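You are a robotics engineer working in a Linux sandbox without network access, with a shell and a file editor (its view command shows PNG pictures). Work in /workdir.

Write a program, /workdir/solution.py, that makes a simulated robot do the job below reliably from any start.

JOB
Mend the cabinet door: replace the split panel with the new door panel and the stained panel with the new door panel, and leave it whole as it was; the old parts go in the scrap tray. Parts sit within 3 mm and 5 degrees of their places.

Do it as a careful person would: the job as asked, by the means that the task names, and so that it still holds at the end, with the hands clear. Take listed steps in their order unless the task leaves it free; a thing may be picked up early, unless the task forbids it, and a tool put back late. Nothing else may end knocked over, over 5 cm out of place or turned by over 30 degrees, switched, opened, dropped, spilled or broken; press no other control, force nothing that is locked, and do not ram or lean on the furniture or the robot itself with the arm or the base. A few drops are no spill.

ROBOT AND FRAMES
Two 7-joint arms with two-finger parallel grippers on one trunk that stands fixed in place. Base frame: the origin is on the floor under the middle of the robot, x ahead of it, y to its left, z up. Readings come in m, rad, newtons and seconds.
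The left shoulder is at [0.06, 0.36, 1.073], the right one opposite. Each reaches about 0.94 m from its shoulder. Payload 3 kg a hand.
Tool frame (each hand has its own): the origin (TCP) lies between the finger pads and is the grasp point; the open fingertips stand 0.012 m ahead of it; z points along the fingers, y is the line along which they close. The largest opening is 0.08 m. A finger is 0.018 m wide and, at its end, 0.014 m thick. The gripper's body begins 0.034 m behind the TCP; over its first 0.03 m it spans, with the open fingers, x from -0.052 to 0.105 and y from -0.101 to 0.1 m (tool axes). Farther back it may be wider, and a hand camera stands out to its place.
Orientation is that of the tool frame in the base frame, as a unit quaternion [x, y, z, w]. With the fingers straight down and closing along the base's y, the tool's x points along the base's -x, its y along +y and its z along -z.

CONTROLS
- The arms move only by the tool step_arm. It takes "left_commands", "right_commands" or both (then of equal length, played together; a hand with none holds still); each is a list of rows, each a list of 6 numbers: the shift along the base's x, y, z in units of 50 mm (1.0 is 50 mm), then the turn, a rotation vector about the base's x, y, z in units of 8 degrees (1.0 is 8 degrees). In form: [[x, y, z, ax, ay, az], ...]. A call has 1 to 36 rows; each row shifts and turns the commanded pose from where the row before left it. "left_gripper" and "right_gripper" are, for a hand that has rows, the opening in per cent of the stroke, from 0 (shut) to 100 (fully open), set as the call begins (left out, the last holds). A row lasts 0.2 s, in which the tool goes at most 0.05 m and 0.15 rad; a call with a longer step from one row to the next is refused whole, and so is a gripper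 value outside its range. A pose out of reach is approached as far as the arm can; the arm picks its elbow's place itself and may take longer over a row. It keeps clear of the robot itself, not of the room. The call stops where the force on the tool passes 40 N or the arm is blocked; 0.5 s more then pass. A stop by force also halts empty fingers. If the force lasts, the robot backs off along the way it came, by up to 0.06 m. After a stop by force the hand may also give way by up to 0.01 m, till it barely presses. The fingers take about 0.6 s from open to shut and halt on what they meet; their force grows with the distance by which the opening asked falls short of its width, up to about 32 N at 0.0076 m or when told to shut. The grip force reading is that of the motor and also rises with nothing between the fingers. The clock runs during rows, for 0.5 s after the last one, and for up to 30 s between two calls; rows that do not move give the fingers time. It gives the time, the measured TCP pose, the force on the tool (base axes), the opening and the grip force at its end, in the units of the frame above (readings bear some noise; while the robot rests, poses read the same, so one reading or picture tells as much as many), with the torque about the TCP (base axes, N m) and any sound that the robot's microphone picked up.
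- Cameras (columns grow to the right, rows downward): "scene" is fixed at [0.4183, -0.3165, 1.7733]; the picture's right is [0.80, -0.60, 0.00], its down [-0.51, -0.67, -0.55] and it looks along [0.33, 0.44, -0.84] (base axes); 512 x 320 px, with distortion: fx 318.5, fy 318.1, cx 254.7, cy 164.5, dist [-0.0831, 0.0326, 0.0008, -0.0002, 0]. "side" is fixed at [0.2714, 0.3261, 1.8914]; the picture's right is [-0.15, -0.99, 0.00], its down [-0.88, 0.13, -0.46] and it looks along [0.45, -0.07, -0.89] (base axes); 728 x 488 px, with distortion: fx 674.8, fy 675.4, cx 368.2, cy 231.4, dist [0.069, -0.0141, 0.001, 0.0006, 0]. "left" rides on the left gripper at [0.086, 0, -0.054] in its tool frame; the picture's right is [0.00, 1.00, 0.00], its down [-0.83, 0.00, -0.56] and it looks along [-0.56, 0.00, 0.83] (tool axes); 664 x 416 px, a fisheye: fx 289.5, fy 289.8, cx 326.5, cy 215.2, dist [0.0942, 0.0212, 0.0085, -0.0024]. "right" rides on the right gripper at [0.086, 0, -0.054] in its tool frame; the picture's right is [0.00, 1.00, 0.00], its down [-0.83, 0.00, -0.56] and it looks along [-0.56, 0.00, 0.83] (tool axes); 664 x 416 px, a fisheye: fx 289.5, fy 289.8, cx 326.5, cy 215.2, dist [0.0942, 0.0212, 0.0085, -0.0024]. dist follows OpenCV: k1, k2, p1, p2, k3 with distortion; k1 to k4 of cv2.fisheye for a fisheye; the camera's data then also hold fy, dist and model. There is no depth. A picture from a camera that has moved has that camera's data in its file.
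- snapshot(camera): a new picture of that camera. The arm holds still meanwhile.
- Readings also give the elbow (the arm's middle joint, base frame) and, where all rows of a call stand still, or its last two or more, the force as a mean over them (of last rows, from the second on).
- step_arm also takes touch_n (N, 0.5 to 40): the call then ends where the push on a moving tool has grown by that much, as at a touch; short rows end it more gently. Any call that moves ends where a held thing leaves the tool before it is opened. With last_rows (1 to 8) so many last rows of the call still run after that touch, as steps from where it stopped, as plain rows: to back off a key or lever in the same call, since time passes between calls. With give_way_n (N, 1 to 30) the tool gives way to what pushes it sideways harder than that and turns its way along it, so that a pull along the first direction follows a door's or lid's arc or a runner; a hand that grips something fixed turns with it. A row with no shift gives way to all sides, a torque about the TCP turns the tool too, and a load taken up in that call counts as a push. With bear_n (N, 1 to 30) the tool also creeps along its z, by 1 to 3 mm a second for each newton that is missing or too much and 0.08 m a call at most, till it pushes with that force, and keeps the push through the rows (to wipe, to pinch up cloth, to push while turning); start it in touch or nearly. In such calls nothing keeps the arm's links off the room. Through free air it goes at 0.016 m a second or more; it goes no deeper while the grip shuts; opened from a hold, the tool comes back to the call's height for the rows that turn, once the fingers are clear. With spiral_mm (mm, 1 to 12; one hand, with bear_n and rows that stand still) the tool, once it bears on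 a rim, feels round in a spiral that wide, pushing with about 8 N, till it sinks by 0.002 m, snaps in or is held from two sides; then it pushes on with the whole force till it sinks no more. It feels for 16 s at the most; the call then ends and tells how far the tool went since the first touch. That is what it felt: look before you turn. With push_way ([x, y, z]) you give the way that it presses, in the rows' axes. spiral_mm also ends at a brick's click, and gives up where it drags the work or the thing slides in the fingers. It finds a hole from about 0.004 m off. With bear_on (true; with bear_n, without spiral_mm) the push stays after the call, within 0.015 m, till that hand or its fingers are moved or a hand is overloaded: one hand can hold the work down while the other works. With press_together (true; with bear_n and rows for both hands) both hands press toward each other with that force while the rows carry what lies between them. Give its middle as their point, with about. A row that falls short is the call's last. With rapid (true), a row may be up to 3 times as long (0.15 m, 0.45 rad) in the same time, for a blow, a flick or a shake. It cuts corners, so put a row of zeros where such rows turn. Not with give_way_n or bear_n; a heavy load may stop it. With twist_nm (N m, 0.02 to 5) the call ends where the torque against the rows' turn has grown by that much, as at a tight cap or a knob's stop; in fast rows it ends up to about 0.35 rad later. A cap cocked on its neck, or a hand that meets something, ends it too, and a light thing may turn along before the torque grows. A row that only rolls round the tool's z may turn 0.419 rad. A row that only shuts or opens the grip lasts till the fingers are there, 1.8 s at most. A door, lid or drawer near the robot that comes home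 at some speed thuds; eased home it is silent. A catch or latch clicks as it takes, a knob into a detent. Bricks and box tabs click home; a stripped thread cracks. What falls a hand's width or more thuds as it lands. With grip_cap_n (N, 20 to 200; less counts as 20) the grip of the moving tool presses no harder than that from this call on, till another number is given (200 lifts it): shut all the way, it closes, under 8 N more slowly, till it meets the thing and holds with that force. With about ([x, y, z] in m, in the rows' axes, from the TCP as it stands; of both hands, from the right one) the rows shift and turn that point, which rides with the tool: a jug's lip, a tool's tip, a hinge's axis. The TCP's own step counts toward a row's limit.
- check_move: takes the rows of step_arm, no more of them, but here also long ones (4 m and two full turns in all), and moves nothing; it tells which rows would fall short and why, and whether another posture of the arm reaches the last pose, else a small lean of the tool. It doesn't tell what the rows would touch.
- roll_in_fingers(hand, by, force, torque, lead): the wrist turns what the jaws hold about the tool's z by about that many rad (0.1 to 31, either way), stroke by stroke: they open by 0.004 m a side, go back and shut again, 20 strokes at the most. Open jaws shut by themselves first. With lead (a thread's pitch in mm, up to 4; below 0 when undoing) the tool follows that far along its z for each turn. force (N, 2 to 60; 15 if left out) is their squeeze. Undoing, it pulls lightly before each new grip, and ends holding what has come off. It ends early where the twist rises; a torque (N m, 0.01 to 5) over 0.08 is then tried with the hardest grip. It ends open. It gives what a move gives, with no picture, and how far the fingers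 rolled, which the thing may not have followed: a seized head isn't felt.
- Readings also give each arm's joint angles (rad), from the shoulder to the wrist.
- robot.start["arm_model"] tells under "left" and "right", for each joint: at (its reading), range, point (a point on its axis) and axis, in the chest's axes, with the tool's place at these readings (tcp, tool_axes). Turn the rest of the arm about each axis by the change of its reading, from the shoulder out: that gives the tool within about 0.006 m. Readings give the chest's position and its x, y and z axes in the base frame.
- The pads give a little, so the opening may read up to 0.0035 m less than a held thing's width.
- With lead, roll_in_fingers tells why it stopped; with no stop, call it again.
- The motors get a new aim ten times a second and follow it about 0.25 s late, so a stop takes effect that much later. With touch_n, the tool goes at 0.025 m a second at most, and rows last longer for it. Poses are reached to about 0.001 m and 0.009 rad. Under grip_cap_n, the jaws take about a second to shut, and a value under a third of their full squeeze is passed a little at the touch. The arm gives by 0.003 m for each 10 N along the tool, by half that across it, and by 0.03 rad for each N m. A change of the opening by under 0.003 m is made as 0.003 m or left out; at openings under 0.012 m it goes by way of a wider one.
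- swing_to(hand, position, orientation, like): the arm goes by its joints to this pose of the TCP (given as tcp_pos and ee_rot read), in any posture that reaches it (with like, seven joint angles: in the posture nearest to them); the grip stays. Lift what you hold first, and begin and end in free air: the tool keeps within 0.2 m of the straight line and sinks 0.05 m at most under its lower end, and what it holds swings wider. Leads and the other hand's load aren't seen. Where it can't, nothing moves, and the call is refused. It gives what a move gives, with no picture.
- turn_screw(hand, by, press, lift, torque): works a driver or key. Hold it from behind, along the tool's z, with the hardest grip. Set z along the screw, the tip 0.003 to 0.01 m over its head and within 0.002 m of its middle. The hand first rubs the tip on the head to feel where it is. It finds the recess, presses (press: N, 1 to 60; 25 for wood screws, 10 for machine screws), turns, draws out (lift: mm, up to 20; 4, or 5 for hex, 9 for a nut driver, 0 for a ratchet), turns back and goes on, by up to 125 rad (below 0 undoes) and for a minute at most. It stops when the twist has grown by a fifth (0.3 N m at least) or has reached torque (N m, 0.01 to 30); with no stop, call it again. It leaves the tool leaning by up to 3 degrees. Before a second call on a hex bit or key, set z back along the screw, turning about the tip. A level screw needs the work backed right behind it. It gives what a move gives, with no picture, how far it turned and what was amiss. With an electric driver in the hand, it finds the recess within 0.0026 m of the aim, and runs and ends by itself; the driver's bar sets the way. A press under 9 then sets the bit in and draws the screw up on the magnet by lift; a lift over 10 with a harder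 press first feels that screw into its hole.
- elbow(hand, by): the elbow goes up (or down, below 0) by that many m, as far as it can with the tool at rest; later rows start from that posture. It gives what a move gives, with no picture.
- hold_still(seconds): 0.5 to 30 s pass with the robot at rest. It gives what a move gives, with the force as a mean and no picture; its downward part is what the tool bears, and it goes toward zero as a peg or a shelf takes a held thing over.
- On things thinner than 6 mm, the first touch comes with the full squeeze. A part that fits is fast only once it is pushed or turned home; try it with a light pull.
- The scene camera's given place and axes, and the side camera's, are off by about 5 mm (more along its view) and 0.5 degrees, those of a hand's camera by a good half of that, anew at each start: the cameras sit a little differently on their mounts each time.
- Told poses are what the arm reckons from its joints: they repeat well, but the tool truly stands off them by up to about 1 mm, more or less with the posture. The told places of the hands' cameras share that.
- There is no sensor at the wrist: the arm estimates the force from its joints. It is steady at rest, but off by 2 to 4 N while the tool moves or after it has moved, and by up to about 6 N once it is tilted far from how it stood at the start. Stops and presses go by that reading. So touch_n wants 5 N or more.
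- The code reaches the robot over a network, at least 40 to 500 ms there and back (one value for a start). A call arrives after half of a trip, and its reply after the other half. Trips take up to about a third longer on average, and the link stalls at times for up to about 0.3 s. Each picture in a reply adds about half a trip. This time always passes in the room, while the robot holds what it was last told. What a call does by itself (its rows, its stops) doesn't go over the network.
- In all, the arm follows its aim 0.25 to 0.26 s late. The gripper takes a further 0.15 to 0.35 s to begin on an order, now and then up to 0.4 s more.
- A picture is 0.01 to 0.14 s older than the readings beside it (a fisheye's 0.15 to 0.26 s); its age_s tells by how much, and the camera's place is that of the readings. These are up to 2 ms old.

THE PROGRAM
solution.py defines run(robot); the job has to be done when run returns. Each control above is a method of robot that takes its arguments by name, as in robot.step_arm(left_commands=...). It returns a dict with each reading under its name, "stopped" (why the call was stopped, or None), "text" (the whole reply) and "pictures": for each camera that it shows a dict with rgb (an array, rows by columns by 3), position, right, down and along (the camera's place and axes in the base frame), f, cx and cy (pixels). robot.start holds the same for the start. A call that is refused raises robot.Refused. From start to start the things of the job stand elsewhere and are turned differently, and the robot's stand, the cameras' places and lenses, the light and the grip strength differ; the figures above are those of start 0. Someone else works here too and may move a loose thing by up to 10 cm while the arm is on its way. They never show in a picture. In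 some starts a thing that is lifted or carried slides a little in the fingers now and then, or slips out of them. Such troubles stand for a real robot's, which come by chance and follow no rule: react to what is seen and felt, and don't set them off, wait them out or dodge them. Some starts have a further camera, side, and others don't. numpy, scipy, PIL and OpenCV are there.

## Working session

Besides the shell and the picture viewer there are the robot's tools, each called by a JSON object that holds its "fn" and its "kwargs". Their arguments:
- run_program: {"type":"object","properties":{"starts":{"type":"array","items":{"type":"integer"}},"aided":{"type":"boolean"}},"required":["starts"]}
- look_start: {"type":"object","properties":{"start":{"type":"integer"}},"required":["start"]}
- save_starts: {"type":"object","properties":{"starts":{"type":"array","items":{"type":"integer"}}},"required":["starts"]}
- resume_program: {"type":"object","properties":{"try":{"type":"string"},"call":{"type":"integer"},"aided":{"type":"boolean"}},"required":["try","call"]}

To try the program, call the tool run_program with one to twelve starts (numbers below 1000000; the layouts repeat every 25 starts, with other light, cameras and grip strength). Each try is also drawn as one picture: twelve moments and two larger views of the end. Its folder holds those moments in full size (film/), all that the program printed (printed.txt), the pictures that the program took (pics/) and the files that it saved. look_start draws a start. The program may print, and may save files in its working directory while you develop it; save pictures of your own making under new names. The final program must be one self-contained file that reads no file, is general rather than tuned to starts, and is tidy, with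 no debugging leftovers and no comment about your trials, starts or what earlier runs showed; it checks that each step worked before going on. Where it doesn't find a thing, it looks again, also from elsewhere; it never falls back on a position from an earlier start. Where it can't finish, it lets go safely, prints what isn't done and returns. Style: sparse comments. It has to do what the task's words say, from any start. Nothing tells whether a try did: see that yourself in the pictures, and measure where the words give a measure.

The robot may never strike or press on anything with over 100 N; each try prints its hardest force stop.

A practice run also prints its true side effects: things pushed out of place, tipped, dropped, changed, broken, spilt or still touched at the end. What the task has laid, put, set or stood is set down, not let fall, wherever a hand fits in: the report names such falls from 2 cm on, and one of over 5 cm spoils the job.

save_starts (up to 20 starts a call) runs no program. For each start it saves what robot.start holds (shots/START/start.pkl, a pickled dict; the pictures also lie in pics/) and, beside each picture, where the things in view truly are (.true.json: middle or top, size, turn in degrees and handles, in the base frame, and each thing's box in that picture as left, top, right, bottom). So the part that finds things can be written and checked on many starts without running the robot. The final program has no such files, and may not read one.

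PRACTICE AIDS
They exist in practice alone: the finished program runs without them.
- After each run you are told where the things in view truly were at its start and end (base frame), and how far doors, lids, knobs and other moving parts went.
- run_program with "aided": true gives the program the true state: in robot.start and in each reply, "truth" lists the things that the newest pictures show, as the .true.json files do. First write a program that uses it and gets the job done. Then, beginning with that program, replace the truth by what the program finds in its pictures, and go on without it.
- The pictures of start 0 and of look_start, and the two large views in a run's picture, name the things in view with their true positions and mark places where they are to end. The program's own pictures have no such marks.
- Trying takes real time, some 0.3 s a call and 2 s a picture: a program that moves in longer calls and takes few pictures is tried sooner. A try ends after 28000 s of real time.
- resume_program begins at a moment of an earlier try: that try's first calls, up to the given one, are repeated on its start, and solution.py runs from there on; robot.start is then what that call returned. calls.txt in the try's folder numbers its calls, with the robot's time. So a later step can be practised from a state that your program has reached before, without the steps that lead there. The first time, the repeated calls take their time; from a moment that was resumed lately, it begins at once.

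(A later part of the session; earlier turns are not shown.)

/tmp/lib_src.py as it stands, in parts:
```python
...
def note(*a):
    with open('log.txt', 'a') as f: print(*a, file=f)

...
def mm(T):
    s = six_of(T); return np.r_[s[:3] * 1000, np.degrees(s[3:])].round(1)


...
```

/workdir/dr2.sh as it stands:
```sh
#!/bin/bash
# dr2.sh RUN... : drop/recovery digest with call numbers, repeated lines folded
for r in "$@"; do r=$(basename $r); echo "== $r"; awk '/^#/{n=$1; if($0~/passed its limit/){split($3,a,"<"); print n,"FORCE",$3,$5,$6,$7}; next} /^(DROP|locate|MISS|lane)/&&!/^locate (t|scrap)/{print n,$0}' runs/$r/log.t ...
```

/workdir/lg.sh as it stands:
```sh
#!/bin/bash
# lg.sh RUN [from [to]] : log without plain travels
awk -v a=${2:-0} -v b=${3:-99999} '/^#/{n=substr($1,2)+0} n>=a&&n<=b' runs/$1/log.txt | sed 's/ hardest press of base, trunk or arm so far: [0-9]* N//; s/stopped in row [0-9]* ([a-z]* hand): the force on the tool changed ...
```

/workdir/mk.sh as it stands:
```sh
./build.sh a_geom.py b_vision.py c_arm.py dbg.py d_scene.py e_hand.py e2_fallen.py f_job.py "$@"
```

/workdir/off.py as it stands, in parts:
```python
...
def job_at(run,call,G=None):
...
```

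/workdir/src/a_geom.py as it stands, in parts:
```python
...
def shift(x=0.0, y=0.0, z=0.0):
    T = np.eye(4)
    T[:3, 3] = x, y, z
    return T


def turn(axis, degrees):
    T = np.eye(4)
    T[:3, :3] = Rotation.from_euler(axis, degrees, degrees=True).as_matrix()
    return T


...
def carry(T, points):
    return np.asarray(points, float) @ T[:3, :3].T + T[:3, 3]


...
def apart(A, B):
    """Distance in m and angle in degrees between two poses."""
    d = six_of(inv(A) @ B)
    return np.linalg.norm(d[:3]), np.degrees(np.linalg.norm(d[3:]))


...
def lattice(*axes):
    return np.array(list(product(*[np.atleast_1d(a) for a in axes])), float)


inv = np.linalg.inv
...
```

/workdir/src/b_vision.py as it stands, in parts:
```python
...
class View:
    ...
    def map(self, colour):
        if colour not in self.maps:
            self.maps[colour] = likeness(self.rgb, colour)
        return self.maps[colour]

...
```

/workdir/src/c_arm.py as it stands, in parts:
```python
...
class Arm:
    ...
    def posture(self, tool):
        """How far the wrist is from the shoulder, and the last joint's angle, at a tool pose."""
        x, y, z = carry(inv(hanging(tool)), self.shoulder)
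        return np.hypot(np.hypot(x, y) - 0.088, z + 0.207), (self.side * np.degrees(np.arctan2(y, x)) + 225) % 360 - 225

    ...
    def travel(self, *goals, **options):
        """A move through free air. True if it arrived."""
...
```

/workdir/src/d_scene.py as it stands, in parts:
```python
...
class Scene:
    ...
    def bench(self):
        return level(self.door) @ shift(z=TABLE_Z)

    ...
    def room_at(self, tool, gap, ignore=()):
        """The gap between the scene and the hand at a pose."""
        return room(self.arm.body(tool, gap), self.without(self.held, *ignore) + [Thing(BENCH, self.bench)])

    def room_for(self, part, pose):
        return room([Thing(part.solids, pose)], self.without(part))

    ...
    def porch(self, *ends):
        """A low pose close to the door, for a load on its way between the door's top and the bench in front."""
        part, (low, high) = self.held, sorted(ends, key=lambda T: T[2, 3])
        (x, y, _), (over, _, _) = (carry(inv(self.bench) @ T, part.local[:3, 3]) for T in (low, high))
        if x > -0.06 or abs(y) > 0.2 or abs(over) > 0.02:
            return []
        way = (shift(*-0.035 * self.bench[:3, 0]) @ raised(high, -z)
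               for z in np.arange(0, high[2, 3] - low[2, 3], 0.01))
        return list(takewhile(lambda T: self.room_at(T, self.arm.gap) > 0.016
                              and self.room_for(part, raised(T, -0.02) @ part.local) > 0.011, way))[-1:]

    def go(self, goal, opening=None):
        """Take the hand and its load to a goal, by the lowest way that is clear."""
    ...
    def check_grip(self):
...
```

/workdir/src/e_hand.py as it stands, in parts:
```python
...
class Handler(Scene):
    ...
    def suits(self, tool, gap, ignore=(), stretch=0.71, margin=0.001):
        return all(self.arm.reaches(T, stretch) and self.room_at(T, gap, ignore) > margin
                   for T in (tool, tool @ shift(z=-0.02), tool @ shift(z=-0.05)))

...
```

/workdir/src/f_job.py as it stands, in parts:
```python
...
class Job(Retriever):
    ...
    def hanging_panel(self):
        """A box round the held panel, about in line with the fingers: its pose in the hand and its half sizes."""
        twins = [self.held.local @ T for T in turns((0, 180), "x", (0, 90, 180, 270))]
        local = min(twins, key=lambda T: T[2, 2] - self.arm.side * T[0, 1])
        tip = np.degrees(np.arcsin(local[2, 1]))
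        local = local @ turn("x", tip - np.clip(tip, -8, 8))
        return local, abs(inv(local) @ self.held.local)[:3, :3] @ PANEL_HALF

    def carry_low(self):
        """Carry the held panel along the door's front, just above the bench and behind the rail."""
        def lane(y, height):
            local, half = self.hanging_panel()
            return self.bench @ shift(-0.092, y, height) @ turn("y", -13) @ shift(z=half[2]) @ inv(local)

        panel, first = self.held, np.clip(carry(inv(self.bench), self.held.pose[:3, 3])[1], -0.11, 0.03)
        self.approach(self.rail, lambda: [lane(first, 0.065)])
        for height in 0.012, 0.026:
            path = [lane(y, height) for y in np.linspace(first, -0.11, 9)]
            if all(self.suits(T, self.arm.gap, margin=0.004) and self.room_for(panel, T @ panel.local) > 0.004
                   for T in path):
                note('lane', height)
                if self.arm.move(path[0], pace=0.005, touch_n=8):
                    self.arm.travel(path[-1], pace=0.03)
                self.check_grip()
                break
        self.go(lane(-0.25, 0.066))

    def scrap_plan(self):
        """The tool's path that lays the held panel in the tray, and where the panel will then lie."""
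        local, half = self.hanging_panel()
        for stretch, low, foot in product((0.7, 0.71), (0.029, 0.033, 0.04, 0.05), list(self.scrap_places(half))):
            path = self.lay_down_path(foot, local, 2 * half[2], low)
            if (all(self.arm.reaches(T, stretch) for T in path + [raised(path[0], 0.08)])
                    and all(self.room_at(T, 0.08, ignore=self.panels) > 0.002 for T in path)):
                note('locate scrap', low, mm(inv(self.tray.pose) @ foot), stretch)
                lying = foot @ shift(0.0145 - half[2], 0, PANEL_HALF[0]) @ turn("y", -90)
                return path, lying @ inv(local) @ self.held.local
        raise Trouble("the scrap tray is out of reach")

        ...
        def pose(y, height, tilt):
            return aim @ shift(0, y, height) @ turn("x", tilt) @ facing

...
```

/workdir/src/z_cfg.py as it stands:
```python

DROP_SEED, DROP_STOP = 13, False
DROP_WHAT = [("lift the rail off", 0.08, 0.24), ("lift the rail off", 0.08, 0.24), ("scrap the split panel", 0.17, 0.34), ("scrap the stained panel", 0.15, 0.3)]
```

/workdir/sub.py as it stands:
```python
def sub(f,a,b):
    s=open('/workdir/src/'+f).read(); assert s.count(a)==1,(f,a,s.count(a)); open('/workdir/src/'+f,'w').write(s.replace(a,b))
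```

```bash
cd /workdir; for r in 070_start119 070_start120 070_start121 070_start123; do awk '/^#/' runs/$r/log.txt | sed 's/:[0-9]*//g' | grep -A4 'go<go' | awk '{printf "%s %s %s %s | ", $1,$5,$6,$7} /^--/{print ""} END{print ""}' | cut -c1-200; echo; done; python3 - <<'E'
from sub import sub
sub('d_scene.py','''        if x > -0.06 or abs(y) > 0.2 or abs(over) > 0.02:
''','''        if x > -0.06 or abs(y) > 0.2 or abs(over) > 0.02 or apart(low, high)[1] > 60:
''')
E
./mk.sh z_cfg.py z_drop.py
```

```text
#51 [0.6753, 0.3399, 0.9301] | #52 [0.5875, 0.3398, 0.7906] | #54 [0.5863, 0.3398, 0.7651] | #55 [0.5868, 0.3397, 0.7559] | #56 [0.5869, 0.3397, 0.7558] | --    | 
#70 [0.6747, 0.4224, 0.9235] | #71 [0.6357, 0.405, 1.0433] | #72 [0.6001, 0.3886, 0.8833] | #74 [0.5992, 0.3883, 0.8445] | #75 [0.5994, 0.2486, 0.8441] | --    | 
#117 [0.675, 0.3387, 0.8904] | #118 [0.5984, 0.3393, 0.8849] | #120 [0.5995, 0.3387, 0.8455] | #121 [0.5992, 0.2308, 0.8454] | #122 [0.5988, 0.09, 0.8854] | --    | 
#157 [0.6744, 0.3388, 0.929] | #158 [0.7097, 0.3396, 0.979] | #159 [0.5296, 0.2204, 1.0996] | #162 [0.3596, -0.2598, 1.1206] | #163 [0.7097, 0.3411, 0.9643] | 

#51 [0.6751, 0.2915, 0.9297] | #52 [0.5869, 0.2913, 0.79] | #54 [0.5864, 0.2918, 0.7648] | #55 [0.5861, 0.2924, 0.7551] | #56 [0.586, 0.2925, 0.7544] | --    | 
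#69 [0.6738, 0.3737, 0.9228] | #70 [0.6357, 0.3563, 1.0429] | #71 [0.5993, 0.3406, 0.8813] | #73 [0.5993, 0.3398, 0.8421] | #74 [0.5992, 0.1998, 0.8424] | --    | 
#118 [0.6748, 0.2921, 0.8875] | #119 [0.5989, 0.2918, 0.8819] | #121 [0.5993, 0.2919, 0.8423] | #122 [0.5988, 0.1826, 0.8425] | #123 [0.5989, 0.0422, 0.8814] | --    | 
#159 [0.6745, 0.2906, 0.9275] | #160 [0.7094, 0.2912, 0.9776] | #161 [0.5293, 0.1713, 1.097] | #164 [0.36, -0.2602, 1.1199] | #165 [0.7087, 0.2949, 0.9629] | 

#51 [0.675, 0.2896, 0.9287] | #52 [0.5864, 0.2898, 0.7902] | #54 [0.5871, 0.2896, 0.7642] | #55 [0.5867, 0.289, 0.7547] | #56 [0.5867, 0.289, 0.7547] | --    | 
#69 [0.6745, 0.3707, 0.9225] | #70 [0.6747, 0.3705, 0.9238] | #71 [0.6361, 0.3547, 1.0435] | #72 [0.6, 0.3404, 0.8833] | #74 [0.6002, 0.3407, 0.8298] | #75 [0.6003, 0.2008, 0.8304] | --    | 
#118 [0.6742, 0.2886, 0.8869] | #119 [0.5989, 0.2881, 0.8829] | #121 [0.6, 0.2882, 0.8298] | #122 [0.6003, 0.1788, 0.83] | #123 [0.6002, 0.0389, 0.8832] | --    | 
#159 [0.6747, 0.2895, 0.9286] | #160 [0.7098, 0.2895, 0.9782] | #161 [0.5301, 0.1699, 1.0978] | #164 [0.3596, -0.2602, 1.1205] | #165 [0.71, 0.2899, 0.964] | 

#51 [0.6753, 0.2409, 0.9321] | #52 [0.5863, 0.2404, 0.7917] | #54 [0.5872, 0.2398, 0.7663] | #55 [0.5876, 0.2406, 0.7571] | #56 [0.5876, 0.2406, 0.7571] | --    | 
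#69 [0.6751, 0.3219, 0.9241] | #70 [0.6361, 0.3052, 1.0439] | #71 [0.6004, 0.2888, 0.8841] | #73 [0.6008, 0.2898, 0.8451] | #74 [0.6002, 0.1496, 0.8455] | --    | 
#118 [0.6744, 0.2403, 0.8881] | #119 [0.6003, 0.2409, 0.8833] | #121 [0.6, 0.2408, 0.8441] | #122 [0.5998, 0.132, 0.8437] | #123 [0.5994, -0.0082, 0.884] | --    | 
#158 [0.6748, 0.2401, 0.9285] | #159 [0.7103, 0.2399, 0.979] | #160 [0.5297, 0.1206, 1.0982] | #163 [0.3597, -0.26, 1.1198] | #164 [0.7108, 0.2433, 0.9642] | 
```

{"fn": "run_program", "kwargs": {"starts": [8,9,10,11,22,23,24,25,26,27], "aided": true}}

```text
start 8: the program ran to its end; ended at 810 s after 273 calls; force stops 0; side effects: none; picture: runs/079_start8/film.png
truly, at the start (base frame, m): door rail middle [0.71, 0.24, 0.911], turned -90.0 degrees; door panel middle [0.792, 0.558, 0.802], turned -111.0 degrees; door panel middle [0.848, 0.536, 0.802], turned -111.0 degrees; door panel middle [0.71, 0.139, 0.841], turned -90.0 degrees; walnut peg middle [0.7, 0.399, 0.911], turned -90.0 degrees; walnut peg middle [0.7, 0.081, 0.911], turned -90.0 degrees; split panel middle [0.71, 0.341, 0.841], turned -90.0 degrees; stained panel middle [0.71, 0.24, 0.841], turned -90.0 degrees; scrap tray inside top [0.732, -0.105, 0.746], turned -77.0 degrees; panelled door frame middle [0.71, 0.24, 0.842], turned -90.0 degrees
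truly, at the end (base frame, m): door rail middle [0.709, 0.24, 0.911], turned -90.0 degrees; door panel middle [0.709, 0.341, 0.841], turned -90.0 degrees; door panel middle [0.71, 0.24, 0.841], turned -90.0 degrees; door panel middle [0.71, 0.139, 0.841], turned -90.0 degrees; walnut peg middle [0.7, 0.399, 0.911], turned -90.0 degrees; walnut peg middle [0.7, 0.081, 0.911], turned -90.0 degrees; split panel middle [0.753, -0.1, 0.752], turned 99.0 degrees; stained panel middle [0.755, -0.071, 0.763], turned -78.0 degrees; scrap tray inside top [0.732, -0.105, 0.746], turned -77.0 degrees; scrap tray middle [0.732, -0.105, 0.757], turned -77.0 degrees; panelled door frame middle [0.71, 0.24, 0.842], turned -90.0 degrees; leaflet middle [1.075, -0.068, 0.873], turned -91.0 degrees

start 9: the program ran to its end; ended at 785 s after 276 calls; force stops 0; side effects: door stained on the floor; picture: runs/079_start9/film.png
truly, at the start (base frame, m): door rail middle [0.71, 0.24, 0.911], turned -90.0 degrees; door panel middle [0.622, 0.544, 0.802], turned -60.0 degrees; door panel middle [0.674, 0.573, 0.802], turned -60.0 degrees; door panel middle [0.71, 0.139, 0.841], turned -90.0 degrees; walnut peg middle [0.7, 0.399, 0.911], turned -90.0 degrees; walnut peg middle [0.7, 0.081, 0.911], turned -90.0 degrees; split panel middle [0.71, 0.341, 0.841], turned -90.0 degrees; stained panel middle [0.71, 0.24, 0.841], turned -90.0 degrees; scrap tray inside top [0.792, -0.088, 0.746], turned -82.0 degrees; scrap tray middle [0.792, -0.088, 0.757], turned -82.0 degrees; panelled door frame middle [0.71, 0.24, 0.842], turned -90.0 degrees
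truly, at the end (base frame, m): door rail middle [0.709, 0.241, 0.911], turned -90.0 degrees; door panel middle [0.71, 0.341, 0.841], turned -90.0 degrees; door panel middle [0.71, 0.241, 0.841], turned -90.0 degrees; door panel middle [0.71, 0.139, 0.841], turned -90.0 degrees; walnut peg middle [0.7, 0.399, 0.911], turned -90.0 degrees; walnut peg middle [0.7, 0.081, 0.911], turned -90.0 degrees; split panel middle [0.817, -0.059, 0.752], turned -82.0 degrees; stained panel middle [0.239, 0.243, 0.006], turned -135.0 degrees; scrap tray inside top [0.792, -0.088, 0.746], turned -82.0 degrees; scrap tray middle [0.792, -0.088, 0.757], turned -82.0 degrees; panelled door frame middle [0.71, 0.24, 0.842], turned -90.0 degrees
Stopped because a part is nowhere to be seen. Not done: scrap the stained panel.

start 10: the program ran to its end; ended at 678 s after 256 calls; force stops 0; side effects: none; picture: runs/079_start10/film.png
truly, at the start (base frame, m): door rail middle [0.71, 0.24, 0.911], turned -90.0 degrees; door panel middle [0.705, 0.525, 0.802], turned -112.0 degrees; door panel middle [0.761, 0.502, 0.802], turned -112.0 degrees; door panel middle [0.71, 0.139, 0.841], turned -90.0 degrees; walnut peg middle [0.7, 0.399, 0.911], turned -90.0 degrees; walnut peg middle [0.7, 0.081, 0.911], turned -90.0 degrees; split panel middle [0.71, 0.341, 0.841], turned -90.0 degrees; stained panel middle [0.71, 0.24, 0.841], turned -90.0 degrees; scrap tray inside top [0.711, -0.131, 0.746], turned -93.0 degrees; panelled door frame middle [0.71, 0.24, 0.842], turned -90.0 degrees
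truly, at the end (base frame, m): door rail middle [0.71, 0.239, 0.911], turned -90.0 degrees; door panel middle [0.71, 0.341, 0.841], turned -90.0 degrees; door panel middle [0.71, 0.241, 0.841], turned -90.0 degrees; door panel middle [0.71, 0.139, 0.841], turned -90.0 degrees; walnut peg middle [0.7, 0.399, 0.911], turned -90.0 degrees; walnut peg middle [0.7, 0.081, 0.911], turned -90.0 degrees; split panel middle [0.738, -0.156, 0.755], turned 88.0 degrees; stained panel middle [0.742, -0.084, 0.752], turned -92.0 degrees; scrap tray inside top [0.711, -0.131, 0.746], turned -93.0 degrees; scrap tray middle [0.711, -0.131, 0.757], turned -93.0 degrees; leaflet middle [0.926, -0.069, 0.873], turned -90.0 degrees; panelled door frame middle [0.71, 0.24, 0.842], turned -90.0 degrees

start 11: the program ran to its end; ended at 531 s after 228 calls; force stops 0; side effects: none; picture: runs/079_start11/film.png
truly, at the start (base frame, m): door rail middle [0.71, 0.29, 0.911], turned -90.0 degrees; door panel middle [0.697, 0.601, 0.802], turned -108.0 degrees; door panel middle [0.754, 0.582, 0.802], turned -108.0 degrees; door panel middle [0.71, 0.189, 0.841], turned -90.0 degrees; walnut peg middle [0.7, 0.449, 0.911], turned -90.0 degrees; walnut peg middle [0.7, 0.131, 0.911], turned -90.0 degrees; split panel middle [0.71, 0.391, 0.841], turned -90.0 degrees; stained panel middle [0.71, 0.29, 0.841], turned -90.0 degrees; scrap tray inside top [0.699, -0.091, 0.746], turned -113.0 degrees; scrap tray middle [0.699, -0.091, 0.757], turned -113.0 degrees; panelled door frame middle [0.71, 0.29, 0.842], turned -90.0 degrees
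truly, at the end (base frame, m): door rail middle [0.71, 0.29, 0.911], turned -90.0 degrees; door panel middle [0.71, 0.391, 0.841], turned -90.0 degrees; door panel middle [0.71, 0.29, 0.841], turned -90.0 degrees; door panel middle [0.71, 0.189, 0.841], turned -90.0 degrees; walnut peg middle [0.7, 0.449, 0.911], turned -90.0 degrees; walnut peg middle [0.7, 0.131, 0.911], turned 90.0 degrees; split panel middle [0.743, -0.059, 0.752], turned 66.0 degrees; stained panel middle [0.714, -0.13, 0.754], turned -113.0 degrees; scrap tray inside top [0.699, -0.091, 0.746], turned -113.0 degrees; panelled door frame middle [0.71, 0.29, 0.842], turned -90.0 degrees; panel stand middle [0.726, 0.592, 0.764], turned -108.0 degrees

start 22: the program ran to its end; ended at 581 s after 245 calls; force stops 0; side effects: none; picture: runs/079_start22/film.png
truly, at the start (base frame, m): door rail middle [0.71, 0.29, 0.911], turned -90.0 degrees; door panel middle [0.794, 0.544, 0.802], turned -111.0 degrees; door panel middle [0.85, 0.523, 0.802], turned -111.0 degrees; door panel middle [0.71, 0.189, 0.841], turned -90.0 degrees; walnut peg middle [0.7, 0.449, 0.911], turned -90.0 degrees; walnut peg middle [0.7, 0.131, 0.911], turned -90.0 degrees; split panel middle [0.71, 0.391, 0.841], turned -90.0 degrees; stained panel middle [0.71, 0.29, 0.841], turned -90.0 degrees; scrap tray inside top [0.799, -0.072, 0.746], turned -92.0 degrees; panelled door frame middle [0.71, 0.29, 0.842], turned -90.0 degrees
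truly, at the end (base frame, m): door rail middle [0.71, 0.289, 0.911], turned -90.0 degrees; door panel middle [0.71, 0.39, 0.841], turned -90.0 degrees; door panel middle [0.71, 0.289, 0.841], turned -90.0 degrees; door panel middle [0.71, 0.188, 0.841], turned -90.0 degrees; walnut peg middle [0.7, 0.448, 0.911], turned -90.0 degrees; walnut peg middle [0.7, 0.13, 0.911], turned -90.0 degrees; split panel middle [0.82, -0.026, 0.752], turned 84.0 degrees; stained panel middle [0.829, -0.05, 0.764], turned -92.0 degrees; scrap tray inside top [0.799, -0.072, 0.746], turned -92.0 degrees; panelled door frame middle [0.71, 0.289, 0.842], turned -90.0 degrees; panel stand middle [0.822, 0.533, 0.764], turned -111.0 degrees

start 23: the program ran to its end; ended at 610 s after 251 calls; force stops 0; side effects: none; picture: runs/079_start23/film.png
truly, at the start (base frame, m): door rail middle [0.71, 0.24, 0.911], turned -90.0 degrees; door panel middle [0.722, 0.499, 0.802], turned -79.0 degrees; door panel middle [0.781, 0.51, 0.802], turned -79.0 degrees; door panel middle [0.71, 0.139, 0.841], turned -90.0 degrees; walnut peg middle [0.7, 0.399, 0.911], turned -90.0 degrees; walnut peg middle [0.7, 0.081, 0.911], turned -90.0 degrees; split panel middle [0.71, 0.341, 0.841], turned -90.0 degrees; stained panel middle [0.71, 0.24, 0.841], turned -90.0 degrees; scrap tray inside top [0.684, -0.081, 0.746], turned -96.0 degrees; scrap tray middle [0.684, -0.081, 0.757], turned -96.0 degrees; panelled door frame middle [0.71, 0.24, 0.842], turned -90.0 degrees
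truly, at the end (base frame, m): door rail middle [0.709, 0.239, 0.911], turned -90.0 degrees; door panel middle [0.709, 0.34, 0.841], turned -90.0 degrees; door panel middle [0.71, 0.238, 0.841], turned -90.0 degrees; door panel middle [0.71, 0.138, 0.841], turned -90.0 degrees; walnut peg middle [0.7, 0.398, 0.911], turned -90.0 degrees; walnut peg middle [0.7, 0.08, 0.911], turned -90.0 degrees; split panel middle [0.703, -0.082, 0.752], turned 80.0 degrees; stained panel middle [0.707, -0.138, 0.759], turned -97.0 degrees; scrap tray inside top [0.684, -0.081, 0.746], turned -96.0 degrees; panelled door frame middle [0.71, 0.239, 0.842], turned -90.0 degrees; panel stand middle [0.752, 0.505, 0.764], turned -80.0 degrees; scrap tray middle [0.684, -0.081, 0.757], turned -96.0 degrees

start 24: the program ran to its end; ended at 273 s after 86 calls; force stops 1, the hardest at 45 N; side effects: door rail on the floor; picture: runs/079_start24/film.png
truly, at the start (base frame, m): door rail middle [0.71, 0.24, 0.911], turned -90.0 degrees; door panel middle [0.791, 0.522, 0.802], turned -111.0 degrees; door panel middle [0.848, 0.501, 0.802], turned -111.0 degrees; door panel middle [0.71, 0.139, 0.841], turned -90.0 degrees; walnut peg middle [0.7, 0.399, 0.911], turned -90.0 degrees; walnut peg middle [0.7, 0.081, 0.911], turned -90.0 degrees; split panel middle [0.71, 0.341, 0.841], turned -90.0 degrees; stained panel middle [0.71, 0.24, 0.841], turned -90.0 degrees; scrap tray inside top [0.681, -0.128, 0.746], turned -90.0 degrees; panelled door frame middle [0.71, 0.24, 0.842], turned -90.0 degrees; scrap tray middle [0.681, -0.128, 0.757], turned -90.0 degrees
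truly, at the end (base frame, m): door rail middle [0.228, -0.153, 0.021], turned -107.0 degrees; door panel middle [0.791, 0.522, 0.802], turned -111.0 degrees; door panel middle [0.848, 0.501, 0.802], turned -111.0 degrees; door panel middle [0.71, 0.139, 0.841], turned -90.0 degrees; walnut peg middle [0.613, 0.462, 0.747], turned -90.0 degrees; walnut peg middle [0.628, 0.073, 0.747], turned -90.0 degrees; split panel middle [0.71, 0.341, 0.841], turned -90.0 degrees; stained panel middle [0.71, 0.24, 0.841], turned -90.0 degrees; scrap tray inside top [0.681, -0.128, 0.746], turned -90.0 degrees; panelled door frame middle [0.71, 0.241, 0.842], turned -90.0 degrees; leaflet middle [0.939, -0.033, 0.873], turned -101.0 degrees; scrap tray middle [0.681, -0.128, 0.757], turned -90.0 degrees
Stopped because a fallen part is out of reach. Not done: lift the rail off, scrap the split panel, fit the first new panel, scrap the stained panel, fit the second new panel, put the rail back, put the first peg back, put the second peg back, check the door.

start 25: the program ran to its end; ended at 246 s after 76 calls; force stops 0; side effects: door rail on the floor; picture: runs/079_start25/film.png
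truly, at the start (base frame, m): door rail middle [0.71, 0.29, 0.911], turned -90.0 degrees; door panel middle [0.708, 0.621, 0.802], turned -108.0 degrees; door panel middle [0.765, 0.603, 0.802], turned -108.0 degrees; door panel middle [0.71, 0.189, 0.841], turned -90.0 degrees; walnut peg middle [0.7, 0.449, 0.911], turned -90.0 degrees; walnut peg middle [0.7, 0.131, 0.911], turned -90.0 degrees; split panel middle [0.71, 0.391, 0.841], turned -90.0 degrees; stained panel middle [0.71, 0.29, 0.841], turned -90.0 degrees; scrap tray inside top [0.727, -0.075, 0.746], turned -102.0 degrees; scrap tray middle [0.727, -0.075, 0.757], turned -102.0 degrees
truly, at the end (base frame, m): door rail middle [0.408, 0.286, 0.01], turned -121.0 degrees; door panel middle [0.708, 0.621, 0.802], turned -108.0 degrees; door panel middle [0.765, 0.603, 0.802], turned -108.0 degrees; door panel middle [0.71, 0.189, 0.841], turned -90.0 degrees; walnut peg middle [0.614, 0.519, 0.747], turned -91.0 degrees; walnut peg middle [0.614, 0.068, 0.747], turned -90.0 degrees; split panel middle [0.71, 0.391, 0.841], turned -90.0 degrees; stained panel middle [0.71, 0.29, 0.841], turned -90.0 degrees; scrap tray inside top [0.727, -0.075, 0.746], turned -102.0 degrees; scrap tray middle [0.727, -0.075, 0.757], turned -102.0 degrees; panelled door frame middle [0.71, 0.29, 0.842], turned -90.0 degrees
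Stopped because a part is nowhere to be seen. Not done: lift the rail off, scrap the split panel, fit the first new panel, scrap the stained panel, fit the second new panel, put the rail back, put the first peg back, put the second peg back, check the door.

start 26: the program ran to its end; ended at 774 s after 313 calls; force stops 0; side effects: none; picture: runs/079_start26/film.png
truly, at the start (base frame, m): door rail middle [0.71, 0.29, 0.911], turned -90.0 degrees; door panel middle [0.723, 0.619, 0.802], turned -105.0 degrees; door panel middle [0.781, 0.603, 0.802], turned -105.0 degrees; door panel middle [0.71, 0.189, 0.841], turned -90.0 degrees; walnut peg middle [0.7, 0.449, 0.911], turned -90.0 degrees; walnut peg middle [0.7, 0.131, 0.911], turned -90.0 degrees; split panel middle [0.71, 0.391, 0.841], turned -90.0 degrees; stained panel middle [0.71, 0.29, 0.841], turned -90.0 degrees; scrap tray inside top [0.72, -0.099, 0.746], turned -108.0 degrees; panelled door frame middle [0.71, 0.29, 0.842], turned -90.0 degrees
truly, at the end (base frame, m): door rail middle [0.709, 0.289, 0.911], turned -90.0 degrees; door panel middle [0.709, 0.39, 0.841], turned -90.0 degrees; door panel middle [0.71, 0.289, 0.841], turned -90.0 degrees; door panel middle [0.71, 0.188, 0.841], turned -90.0 degrees; walnut peg middle [0.7, 0.448, 0.911], turned -90.0 degrees; walnut peg middle [0.7, 0.13, 0.911], turned -90.0 degrees; split panel middle [0.755, -0.061, 0.752], turned 70.0 degrees; stained panel middle [0.738, -0.135, 0.755], turned -109.0 degrees; scrap tray inside top [0.72, -0.099, 0.746], turned -108.0 degrees; panelled door frame middle [0.71, 0.289, 0.842], turned -90.0 degrees; panel stand middle [0.752, 0.611, 0.764], turned -105.0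 degrees

start 27: the program ran to its end; ended at 641 s after 268 calls; force stops 0; side effects: none; picture: runs/079_start27/film.png
truly, at the start (base frame, m): door rail middle [0.71, 0.29, 0.911], turned -90.0 degrees; door panel middle [0.688, 0.573, 0.802], turned -105.0 degrees; door panel middle [0.746, 0.557, 0.802], turned -105.0 degrees; door panel middle [0.71, 0.189, 0.841], turned -90.0 degrees; walnut peg middle [0.7, 0.449, 0.911], turned -90.0 degrees; walnut peg middle [0.7, 0.131, 0.911], turned -90.0 degrees; split panel middle [0.71, 0.391, 0.841], turned -90.0 degrees; stained panel middle [0.71, 0.29, 0.841], turned -90.0 degrees; scrap tray inside top [0.702, -0.037, 0.746], turned -107.0 degrees; panelled door frame middle [0.71, 0.29, 0.842], turned -90.0 degrees; panel stand middle [0.717, 0.565, 0.764], turned -105.0 degrees
truly, at the end (base frame, m): door rail middle [0.709, 0.289, 0.911], turned -90.0 degrees; door panel middle [0.71, 0.39, 0.841], turned -90.0 degrees; door panel middle [0.709, 0.289, 0.841], turned -90.0 degrees; door panel middle [0.71, 0.188, 0.841], turned -90.0 degrees; walnut peg middle [0.7, 0.448, 0.911], turned -90.0 degrees; walnut peg middle [0.7, 0.13, 0.911], turned -90.0 degrees; split panel middle [0.722, -0.042, 0.752], turned 68.0 degrees; stained panel middle [0.714, -0.096, 0.759], turned -106.0 degrees; scrap tray inside top [0.702, -0.037, 0.746], turned -107.0 degrees; panelled door frame middle [0.71, 0.289, 0.842], turned -90.0 degrees; panel stand middle [0.716, 0.565, 0.764], turned -105.0 degrees; scrap tray middle [0.702, -0.037, 0.757], turned -107.0 degrees
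```

```bash
cd /workdir; N=9 ./dr2.sh runs/079_* | grep -v 'lane\|alike\|groove\|slipped'
```

```text
== 079_start10
#74 DROP scrap the split panel [0.6493, 0.304, 1.048] 0.0
#82 locate pale 3 0 [604 325 762 -57 90 96.5]
#82 MISS waits a fallen panel has to wait till the rail is off the bench
#225 locate pale 3 0.91 [606 327 744 66 71 -66.6]
#225 locate drag left 5 5 [ -0 0 -10 -0 0 -60 ] [606 327 739 0 0 -86.3] [566 327 739 0 0 -41.3]
#233 locate brink left 18 [531 344 746 -54 88 -88.4] [ 0 -12 -37 -11 -11 -89.4]
== 079_start11
#54 DROP lift the rail off [0.5872, 0.2903, 0.9239] 0.0
#60 locate red 3 0 [582 288 759 0 0 -0.4]
#202 locate brown 1 0.88 [602 143 745 0 0 46.8]
== 079_start22
#54 DROP lift the rail off [0.632, 0.29, 0.9311] 0.0
#60 locate red 3 0.95 [578 287 750 12 -93 11.4]
#176 MISS fit_rail the rail went in the wrong way round
== 079_start23
#54 DROP lift the rail off [0.588, 0.2394, 0.9291] 0.0
#61 locate red 3 0.91 [602 242 760 0 0 -0.8]
#150 locate drag left 3 3 [ -0 0 -10 0 0 0 ] [603 240 738 0 0 -0.5] [583 240 738 0 0 -0.5]
#162 locate drag left 3 3 [ -0 0 -10 0 0 0 ] [601 240 738 0 0 -2.2] [581 240 738 0 0 -2.2]
== 079_start24
#51 FORCE move<travel<go [0.6922, 0.24, 0.9806]
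#53 DROP lift the rail off [0.6917, 0.2393, 0.9441] 0.0
#59 locate red 3 0.13 [712 241 918 -3 -17 -3.4]
#61 locate red 4 0.14 [716 240 910 0 -0 -0.3]
#63 locate red 5 0.28 [521 822 928 16 -43 80.9]
#66 locate red 6 0.67 [552 813 969 98 124 -31 ]
#74 locate red 3 0.14 [709 239 925 -5 -2 -2.4]
#76 locate red 4 0.09 [705 233 900 8 -3 1.6]
== 079_start25
#56 DROP lift the rail off [0.6446, 0.2894, 0.9308] 0.0
#62 locate red 3 0.22 [719 290 910 0 -5 0.1]
#64 locate red 4 0.35 [638 852 872 -71 70 67.9]
#66 locate red 5 0.14 [717 290 916 -1 -18 -1.5]
#68 locate red 6 0 [717 290 907 -1 3 -0.6]
#70 locate red 7 0.28 [537 831 937 -65 -98 -55.7]
#72 locate red 8 0.21 [717 290 910 -0 3 -0.3]
#74 locate red 9 0.38 [704 306 816 0 -87 -0.1]
== 079_start26
#55 DROP lift the rail off [0.6754, 0.2895, 0.9557] 0.0
#61 locate red 3 0 [672 290 801 0 -0 0 ]
#156 locate drag left 6 6 [ -8 0 -13 0 20 0.] [ 674 290 740 -0 -0 -179.6] [ 624 290 740 -0 -0 -179.6
#167 locate drag left 4 4 [ -0 0 -10 -0 -0 -140 ] [ 612 293 740 -0 -0 -174.9] [ 582 293 740 -0 -0 -1
== 079_start27
#55 DROP lift the rail off [0.5868, 0.29, 0.9251] 0.0
#61 locate red 3 0.92 [585 291 760 -0 0 -0.5]
#169 locate red 3 0.86 [593 294 750 0 -90 1.1]
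== 079_start8
#118 DROP scrap the stained panel [0.6754, 0.2404, 0.9249] 0.0
#126 locate pale 3 0.47 [640 240 769 -1 111 -0.1]
#128 locate pale 4 0.46 [ 631 241 783 -116 -7 136 ]
#130 locate pale 5 0 [627 240 773 -0 114 0.5]
#130 MISS waits a fallen panel has to wait till the rail is off the bench
#228 locate pale 3 0.88 [ 640 241 752 140 3 -111.7]
#228 locate drag left 6 6 [-18 0 -13 0 32 0 ] [ 640 241 739 -0 -0 -177.9] [ 590 241 739 -0 -0 -177.9
== 079_start9
#58 locate red 3 0.89 [ 587 243 758 -0 -180 -0.4]
#72 DROP scrap the split panel [0.6647, 0.3095, 1.0485] 0.0
#80 locate pale 3 0.89 [610 335 773 -1 130 0.5]
#82 locate hook [586 335 797 112 112 26.9]
#152 locate pale 3 0.34 [ 577 -230 808 113 65 -101.2]
```

```bash
cd /workdir; sed -n '/^#48 /,/^#55 /p' runs/079_start24/log.txt | sed 's/:[0-9]*//g' | cut -c1-260; echo; ./lg.sh 079_start9 120 152 | head -30
```

```text
#48 96s move<grasp<pick l [0.7101, 0.2394, 0.9053] F [0.4, 2.7, -1.4] g 0.0425
#49 97s move<grip<grasp l [0.7102, 0.2395, 0.9052] F [0.3, 2.7, -1.5] g 0.0209
#50 100s move<shove<pick l [0.7097, 0.2398, 0.9701] F [0.6, 0.2, -1.7] g 0.0207
#51 102s move<travel<go l [0.6922, 0.24, 0.9806] F [-0.3, 3.8, 8.7] g 0.0 stopped in row 6 (left hand) the force on the tool passed its limit at 45 N (the readings are from after the 
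#52 103s move<travel<go l [0.6915, 0.2394, 0.9442] F [0.3, 2.1, -0.4] g 0.029 heard thud, thud
#53 105s move<travel<go l [0.6917, 0.2393, 0.9441] F [0.4, 2.1, -0.5] g 0.0
DROP lift the rail off [0.6917, 0.2393, 0.9441] 0.0
#54 106s move<back_off<go l [0.6909, 0.2399, 0.9748] F [1.8, 3.4, -0.5] g 0.0
MISS lift_rail a part slipped out of the fingers
#55 110s move<travel<go l [0.6095, 0.2408, 1.0382] F [1.4, 2.3, -1.5] g 0.0801

gauge 0.76 [-0.1 -1.6 3. -0.2 -0. 0. ]
#123 292s move<travel<fit_panel l [0.7097, 0.3238, 1.0196] F [0.0, 0.3, -0.1] g 0.0121
#124 299s move<shove<fit_panel l [0.7094, 0.324, 0.9908] F [-0.3, 0.1, -0.4] g 0.0121
#125 305s move<shove<fit_panel l [0.7101, 0.3225, 0.9706] F [0.0, -0.7, 0.5] g 0.0121
#126 311s move<shove<fit_panel l [0.7098, 0.3225, 0.9444] F [-1.2, -1.3, 2.0] g 0.0121
#127 317s move<shove<fit_panel l [0.7103, 0.323, 0.866] F [-2.9, 0.2, 7.0] g 0.0121
feed short 1.2
#128 320s move<grip<let_go l [0.7103, 0.323, 0.866] F [-1.1, 0.0, 1.1] g 0.0341
#129 322s move<travel<let_go l [0.7094, 0.3229, 0.9232] F [-0.9, 0.0, 0.7] g 0.0341
seated 0.76 [-0. 0.1 -0.2 -0.1 0. -0. ] -0.1
match red 1 1.0 0.1
grip [ 0. 0. 27.5 0. 0. 0. ] 0.012 0.034
#134 332s move<travel<grasp l [0.7094, 0.24, 0.9079] F [-0.6, -0.2, -0.4] g 0.0335
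#135 334s move<grasp<pick l [0.7098, 0.2401, 0.8673] F [-0.4, 0.2, -0.3] g 0.0335
#136 336s move<grip<grasp l [0.7099, 0.24, 0.8678] F [-0.2, 0.7, 0.2] g 0.0121
#137 341s move<shove<pick l [0.7097, 0.2401, 0.9978] F [-1.6, -1.3, 0.4] g 0.0121
gauge 0.83 [ 0.2 -0.7 2.4 0.2 0. -0. ]
#144 355s move<travel<go l [0.6004, 0.2404, 0.8819] F [-3.1, 0.6, 1.6] g 0.0 stopped in row 7 (left hand) the held thing left the tool
#145 356s move<back_off<go l [0.6005, 0.2406, 0.9117] F [0.3, -0.4, -0.4] g 0.0 heard thud, thud
MISS scrap a part slipped out of the fingers
locate tray not in it
locate pale 3 0.34 [ 577.6 -230.9 808.4 113.2 65.9 -101.2]
```

```bash
cd /workdir; mkdir -p bak/v5c && cp -r src/* bak/v5c/; python3 - <<'E'
import re
p='/workdir/src/f_job.py'; s=open(p).read()
a=s.index('    def carry_low(self):'); b=s.index('    def scrap_plan(self):')
s=s[:a]+'''    def carry_low(self):
        """Carry the held panel low along the door's front, edge on to it, so that it cannot topple off the bench."""
        def lane(height):
            local, half = self.hanging_panel()
            stops = np.r_[lattice(first, np.linspace(yaw, 90, 7)), lattice(np.linspace(first, -0.24, 10), 90)]
            return [self.bench @ shift(-0.028 - half[1], y, height + half[2]) @ turn("z", angle) @ inv(local)
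                    for y, angle in stops]

        def clear(path):
            return all(self.suits(T, self.arm.gap, margin=0.005) and self.room_for(panel, T @ panel.local) > 0.005
                       for T in path)

        panel, yaw = self.held, 180 * (self.arm.pose[1, 0] < -0.5)
        first = np.clip(carry(inv(self.bench), panel.pose[:3, 3])[1], -0.025, 0.025)
        for height in 0.055, 0.075, 0.095:
            if clear(lane(height)):
                self.go(lane(height)[0])
                path = lane(height)
                note('lane', height, clear(path))
                if clear(path):
                    self.arm.travel(path[0], path[6], path[-1], pace=0.03)
                    return self.check_grip()

'''+s[b:]
open(p,'w').write(s)
E
cat > src/z_cfg.py <<'E'

DROP_SEED, DROP_STOP = 17, False
DROP_WHAT = [("scrap the split panel", 0.28, 0.68), ("scrap the stained panel", 0.24, 0.58)]
E
./mk.sh z_cfg.py z_drop.py; sed -n '/^def job_at/,/^def /p' off.py | head -40
```

```text
def job_at(run,call,G=None):
    "a Job of the present code with the belief that an earlier run had at a call"
    S=state(run,call); G=G or lib(*ALL); G['note']=lambda *a: print(*a)
    L=log(run); J=G['Job'](Fake({**L[0],**[e for e in L[:call] if e['control']!='snapshot'][-1]}))
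    A=[J.frame,J.rail,*J.pegs,*J.panels,J.tray,J.stand,*J.spares]
    get=lambda i: None if i is None else J.arm if i=='arm' else A[i]
    for t,(l,b) in zip(A,S['things']): t.local,t.base=np.array(l),get(b)
    J.door=np.array(S['door']); J.held=get(S['held']); J.things=[J.things[1]]+[t for t,k in zip(A,S['known']) if k]; J.held_gap=S['gap']
    for a,m in zip((J.arm,J.eye),S['mounts']): a.mount.pose=np.array(m)
    if 'blemish' in G:
        v=[v for v in views(G,run,L,True)[1] if any(w.startswith('find_damage') for w in v.where)][-1]
        J.blemishes={p:G['blemish'](v,G['Thing'](G['PANEL'],J.door@s)) for p,s in zip(J.panels,G['PANEL_SEATS'])}
    return G,J
def plan_map(G,J,ways=()):
```

```bash
cd /workdir; grep -n 'inspect.*scrap' runs/079_start11/log.txt | cut -c1-60; cat > /tmp/t1.py <<'E'
import sys; sys.path.insert(0,'/workdir')
from off import *
import time
for call in map(int,sys.argv[2:]):
    G,J=job_at(sys.argv[1],call)
    J.go=lambda T,*a: print('go',G['mm'](T), 'porch',[G['mm'](p) for p in J.porch(J.arm.aim,T)])
    J.arm.travel=lambda *P,**k: print('travel',[G['mm'](T) for T in P],[round(J.arm.posture(T)[1]) for T in P])
    t=time.time(); J.carry_low(); print(time.time()-t)
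E
python3 /tmp/t1.py 079_start11 $(grep 'inspect.*scrap' runs/079_start11/log.txt | awk 'NR%2==0{print substr($1,2)+1}')
```

```text
(no output)
```

```bash
cd /workdir; grep -n 'inspect' runs/070_start120/log.txt | cut -c1-70 | head -8; python3 /tmp/t1.py 070_start120 69 118
```

```text
67:#65 145s travel:649<inspect:1052<scrap:1693 r [0.5293, 0.1725, 1.12
68:#68 150s travel:649<inspect:1054<scrap:1693 r [0.3604, -0.26, 1.120
101:#94 221s travel:649<inspect:1052<line_up:1593 r [0.5291, 0.1717, 1
102:#97 225s travel:649<inspect:1054<line_up:1593 r [0.3601, -0.2607, 
122:#114 282s travel:649<inspect:1052<scrap:1693 r [0.5292, 0.1723, 1.
123:#117 287s travel:649<inspect:1054<scrap:1693 r [0.3603, -0.2594, 1
154:#141 344s travel:649<inspect:1052<line_up:1593 r [0.5297, 0.1726, 
155:#144 348s travel:649<inspect:1054<line_up:1593 r [0.3605, -0.2604,
replay ended Stop(69)
go [ 639.   298.6  873.4  127.5 -126.9    0.1] porch []
lane 0.055 True
travel [array([ 639. ,  298.6,  873.4,  127.5, -126.9,    0.1]), array([ 620.5,  316. ,  873.4,    0.5, -179.9,   -0.1]), array([ 620.2,   51. ,  873.4,    0.5, -179.9,   -0.1])] [96, 5, 29]
1.2672269344329834
replay ended Stop(118)
go [638.  292.3 873.3 126.8 127.6  -0.2] porch []
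lane 0.055 True
travel [array([638. , 292.3, 873.3, 126.8, 127.6,  -0.2]), array([637.2, 290.6, 873.3,  -0.5, 179.8,   0. ]), array([636.9,  51.1, 873.3,  -0.5, 179.8,   0. ])] [-83, 7, 29]
1.3231496810913086
```

```bash
cd /workdir; cat > /tmp/t2.py <<'E'
import sys; sys.path.insert(0,'/workdir')
from off import *
G,J=job_at('070_start120',69); mm=G['mm']
print(mm(J.arm.aim),mm(J.held.pose),mm(J.bench))
T=G['shift'](-.035)@J.arm.aim
print(J.room_at(T,J.arm.gap),J.room_for(J.held,G['raised'](T,-.02)@J.held.local))
E
python3 /tmp/t2.py; sed -n '/^#68 /,/^#70 /p' runs/070_start120/log.txt | cut -c1-120
```

```text
replay ended Stop(69)
[ 673.8  373.7  922.8 -127.1  127.1   -0.2] [673.5 391.7 897.4   0.2  -0.3  -0.4] [709.5 291.4 738.4   0.    0.   -0.1]
0.030240125703530973 0.04235284259571968
#68 150s travel:649<inspect:1054<scrap:1693 r [0.3604, -0.26, 1.1203] F [-0.1, -0.5, -0.3] g 0.08
gauge 0.82 [-0.4 -2.   2.1  0.1 -0.  -0.4]
#69 152s travel:649<go:833<go:812 l [0.6738, 0.3737, 0.9228] F [-1.3, 0.9, 2.1] g 0.012
#70 158s travel:649<go:833<approach:1006 l [0.6357, 0.3563, 1.0429] F [0.6, -0.3, 0.4] g 0.012
```

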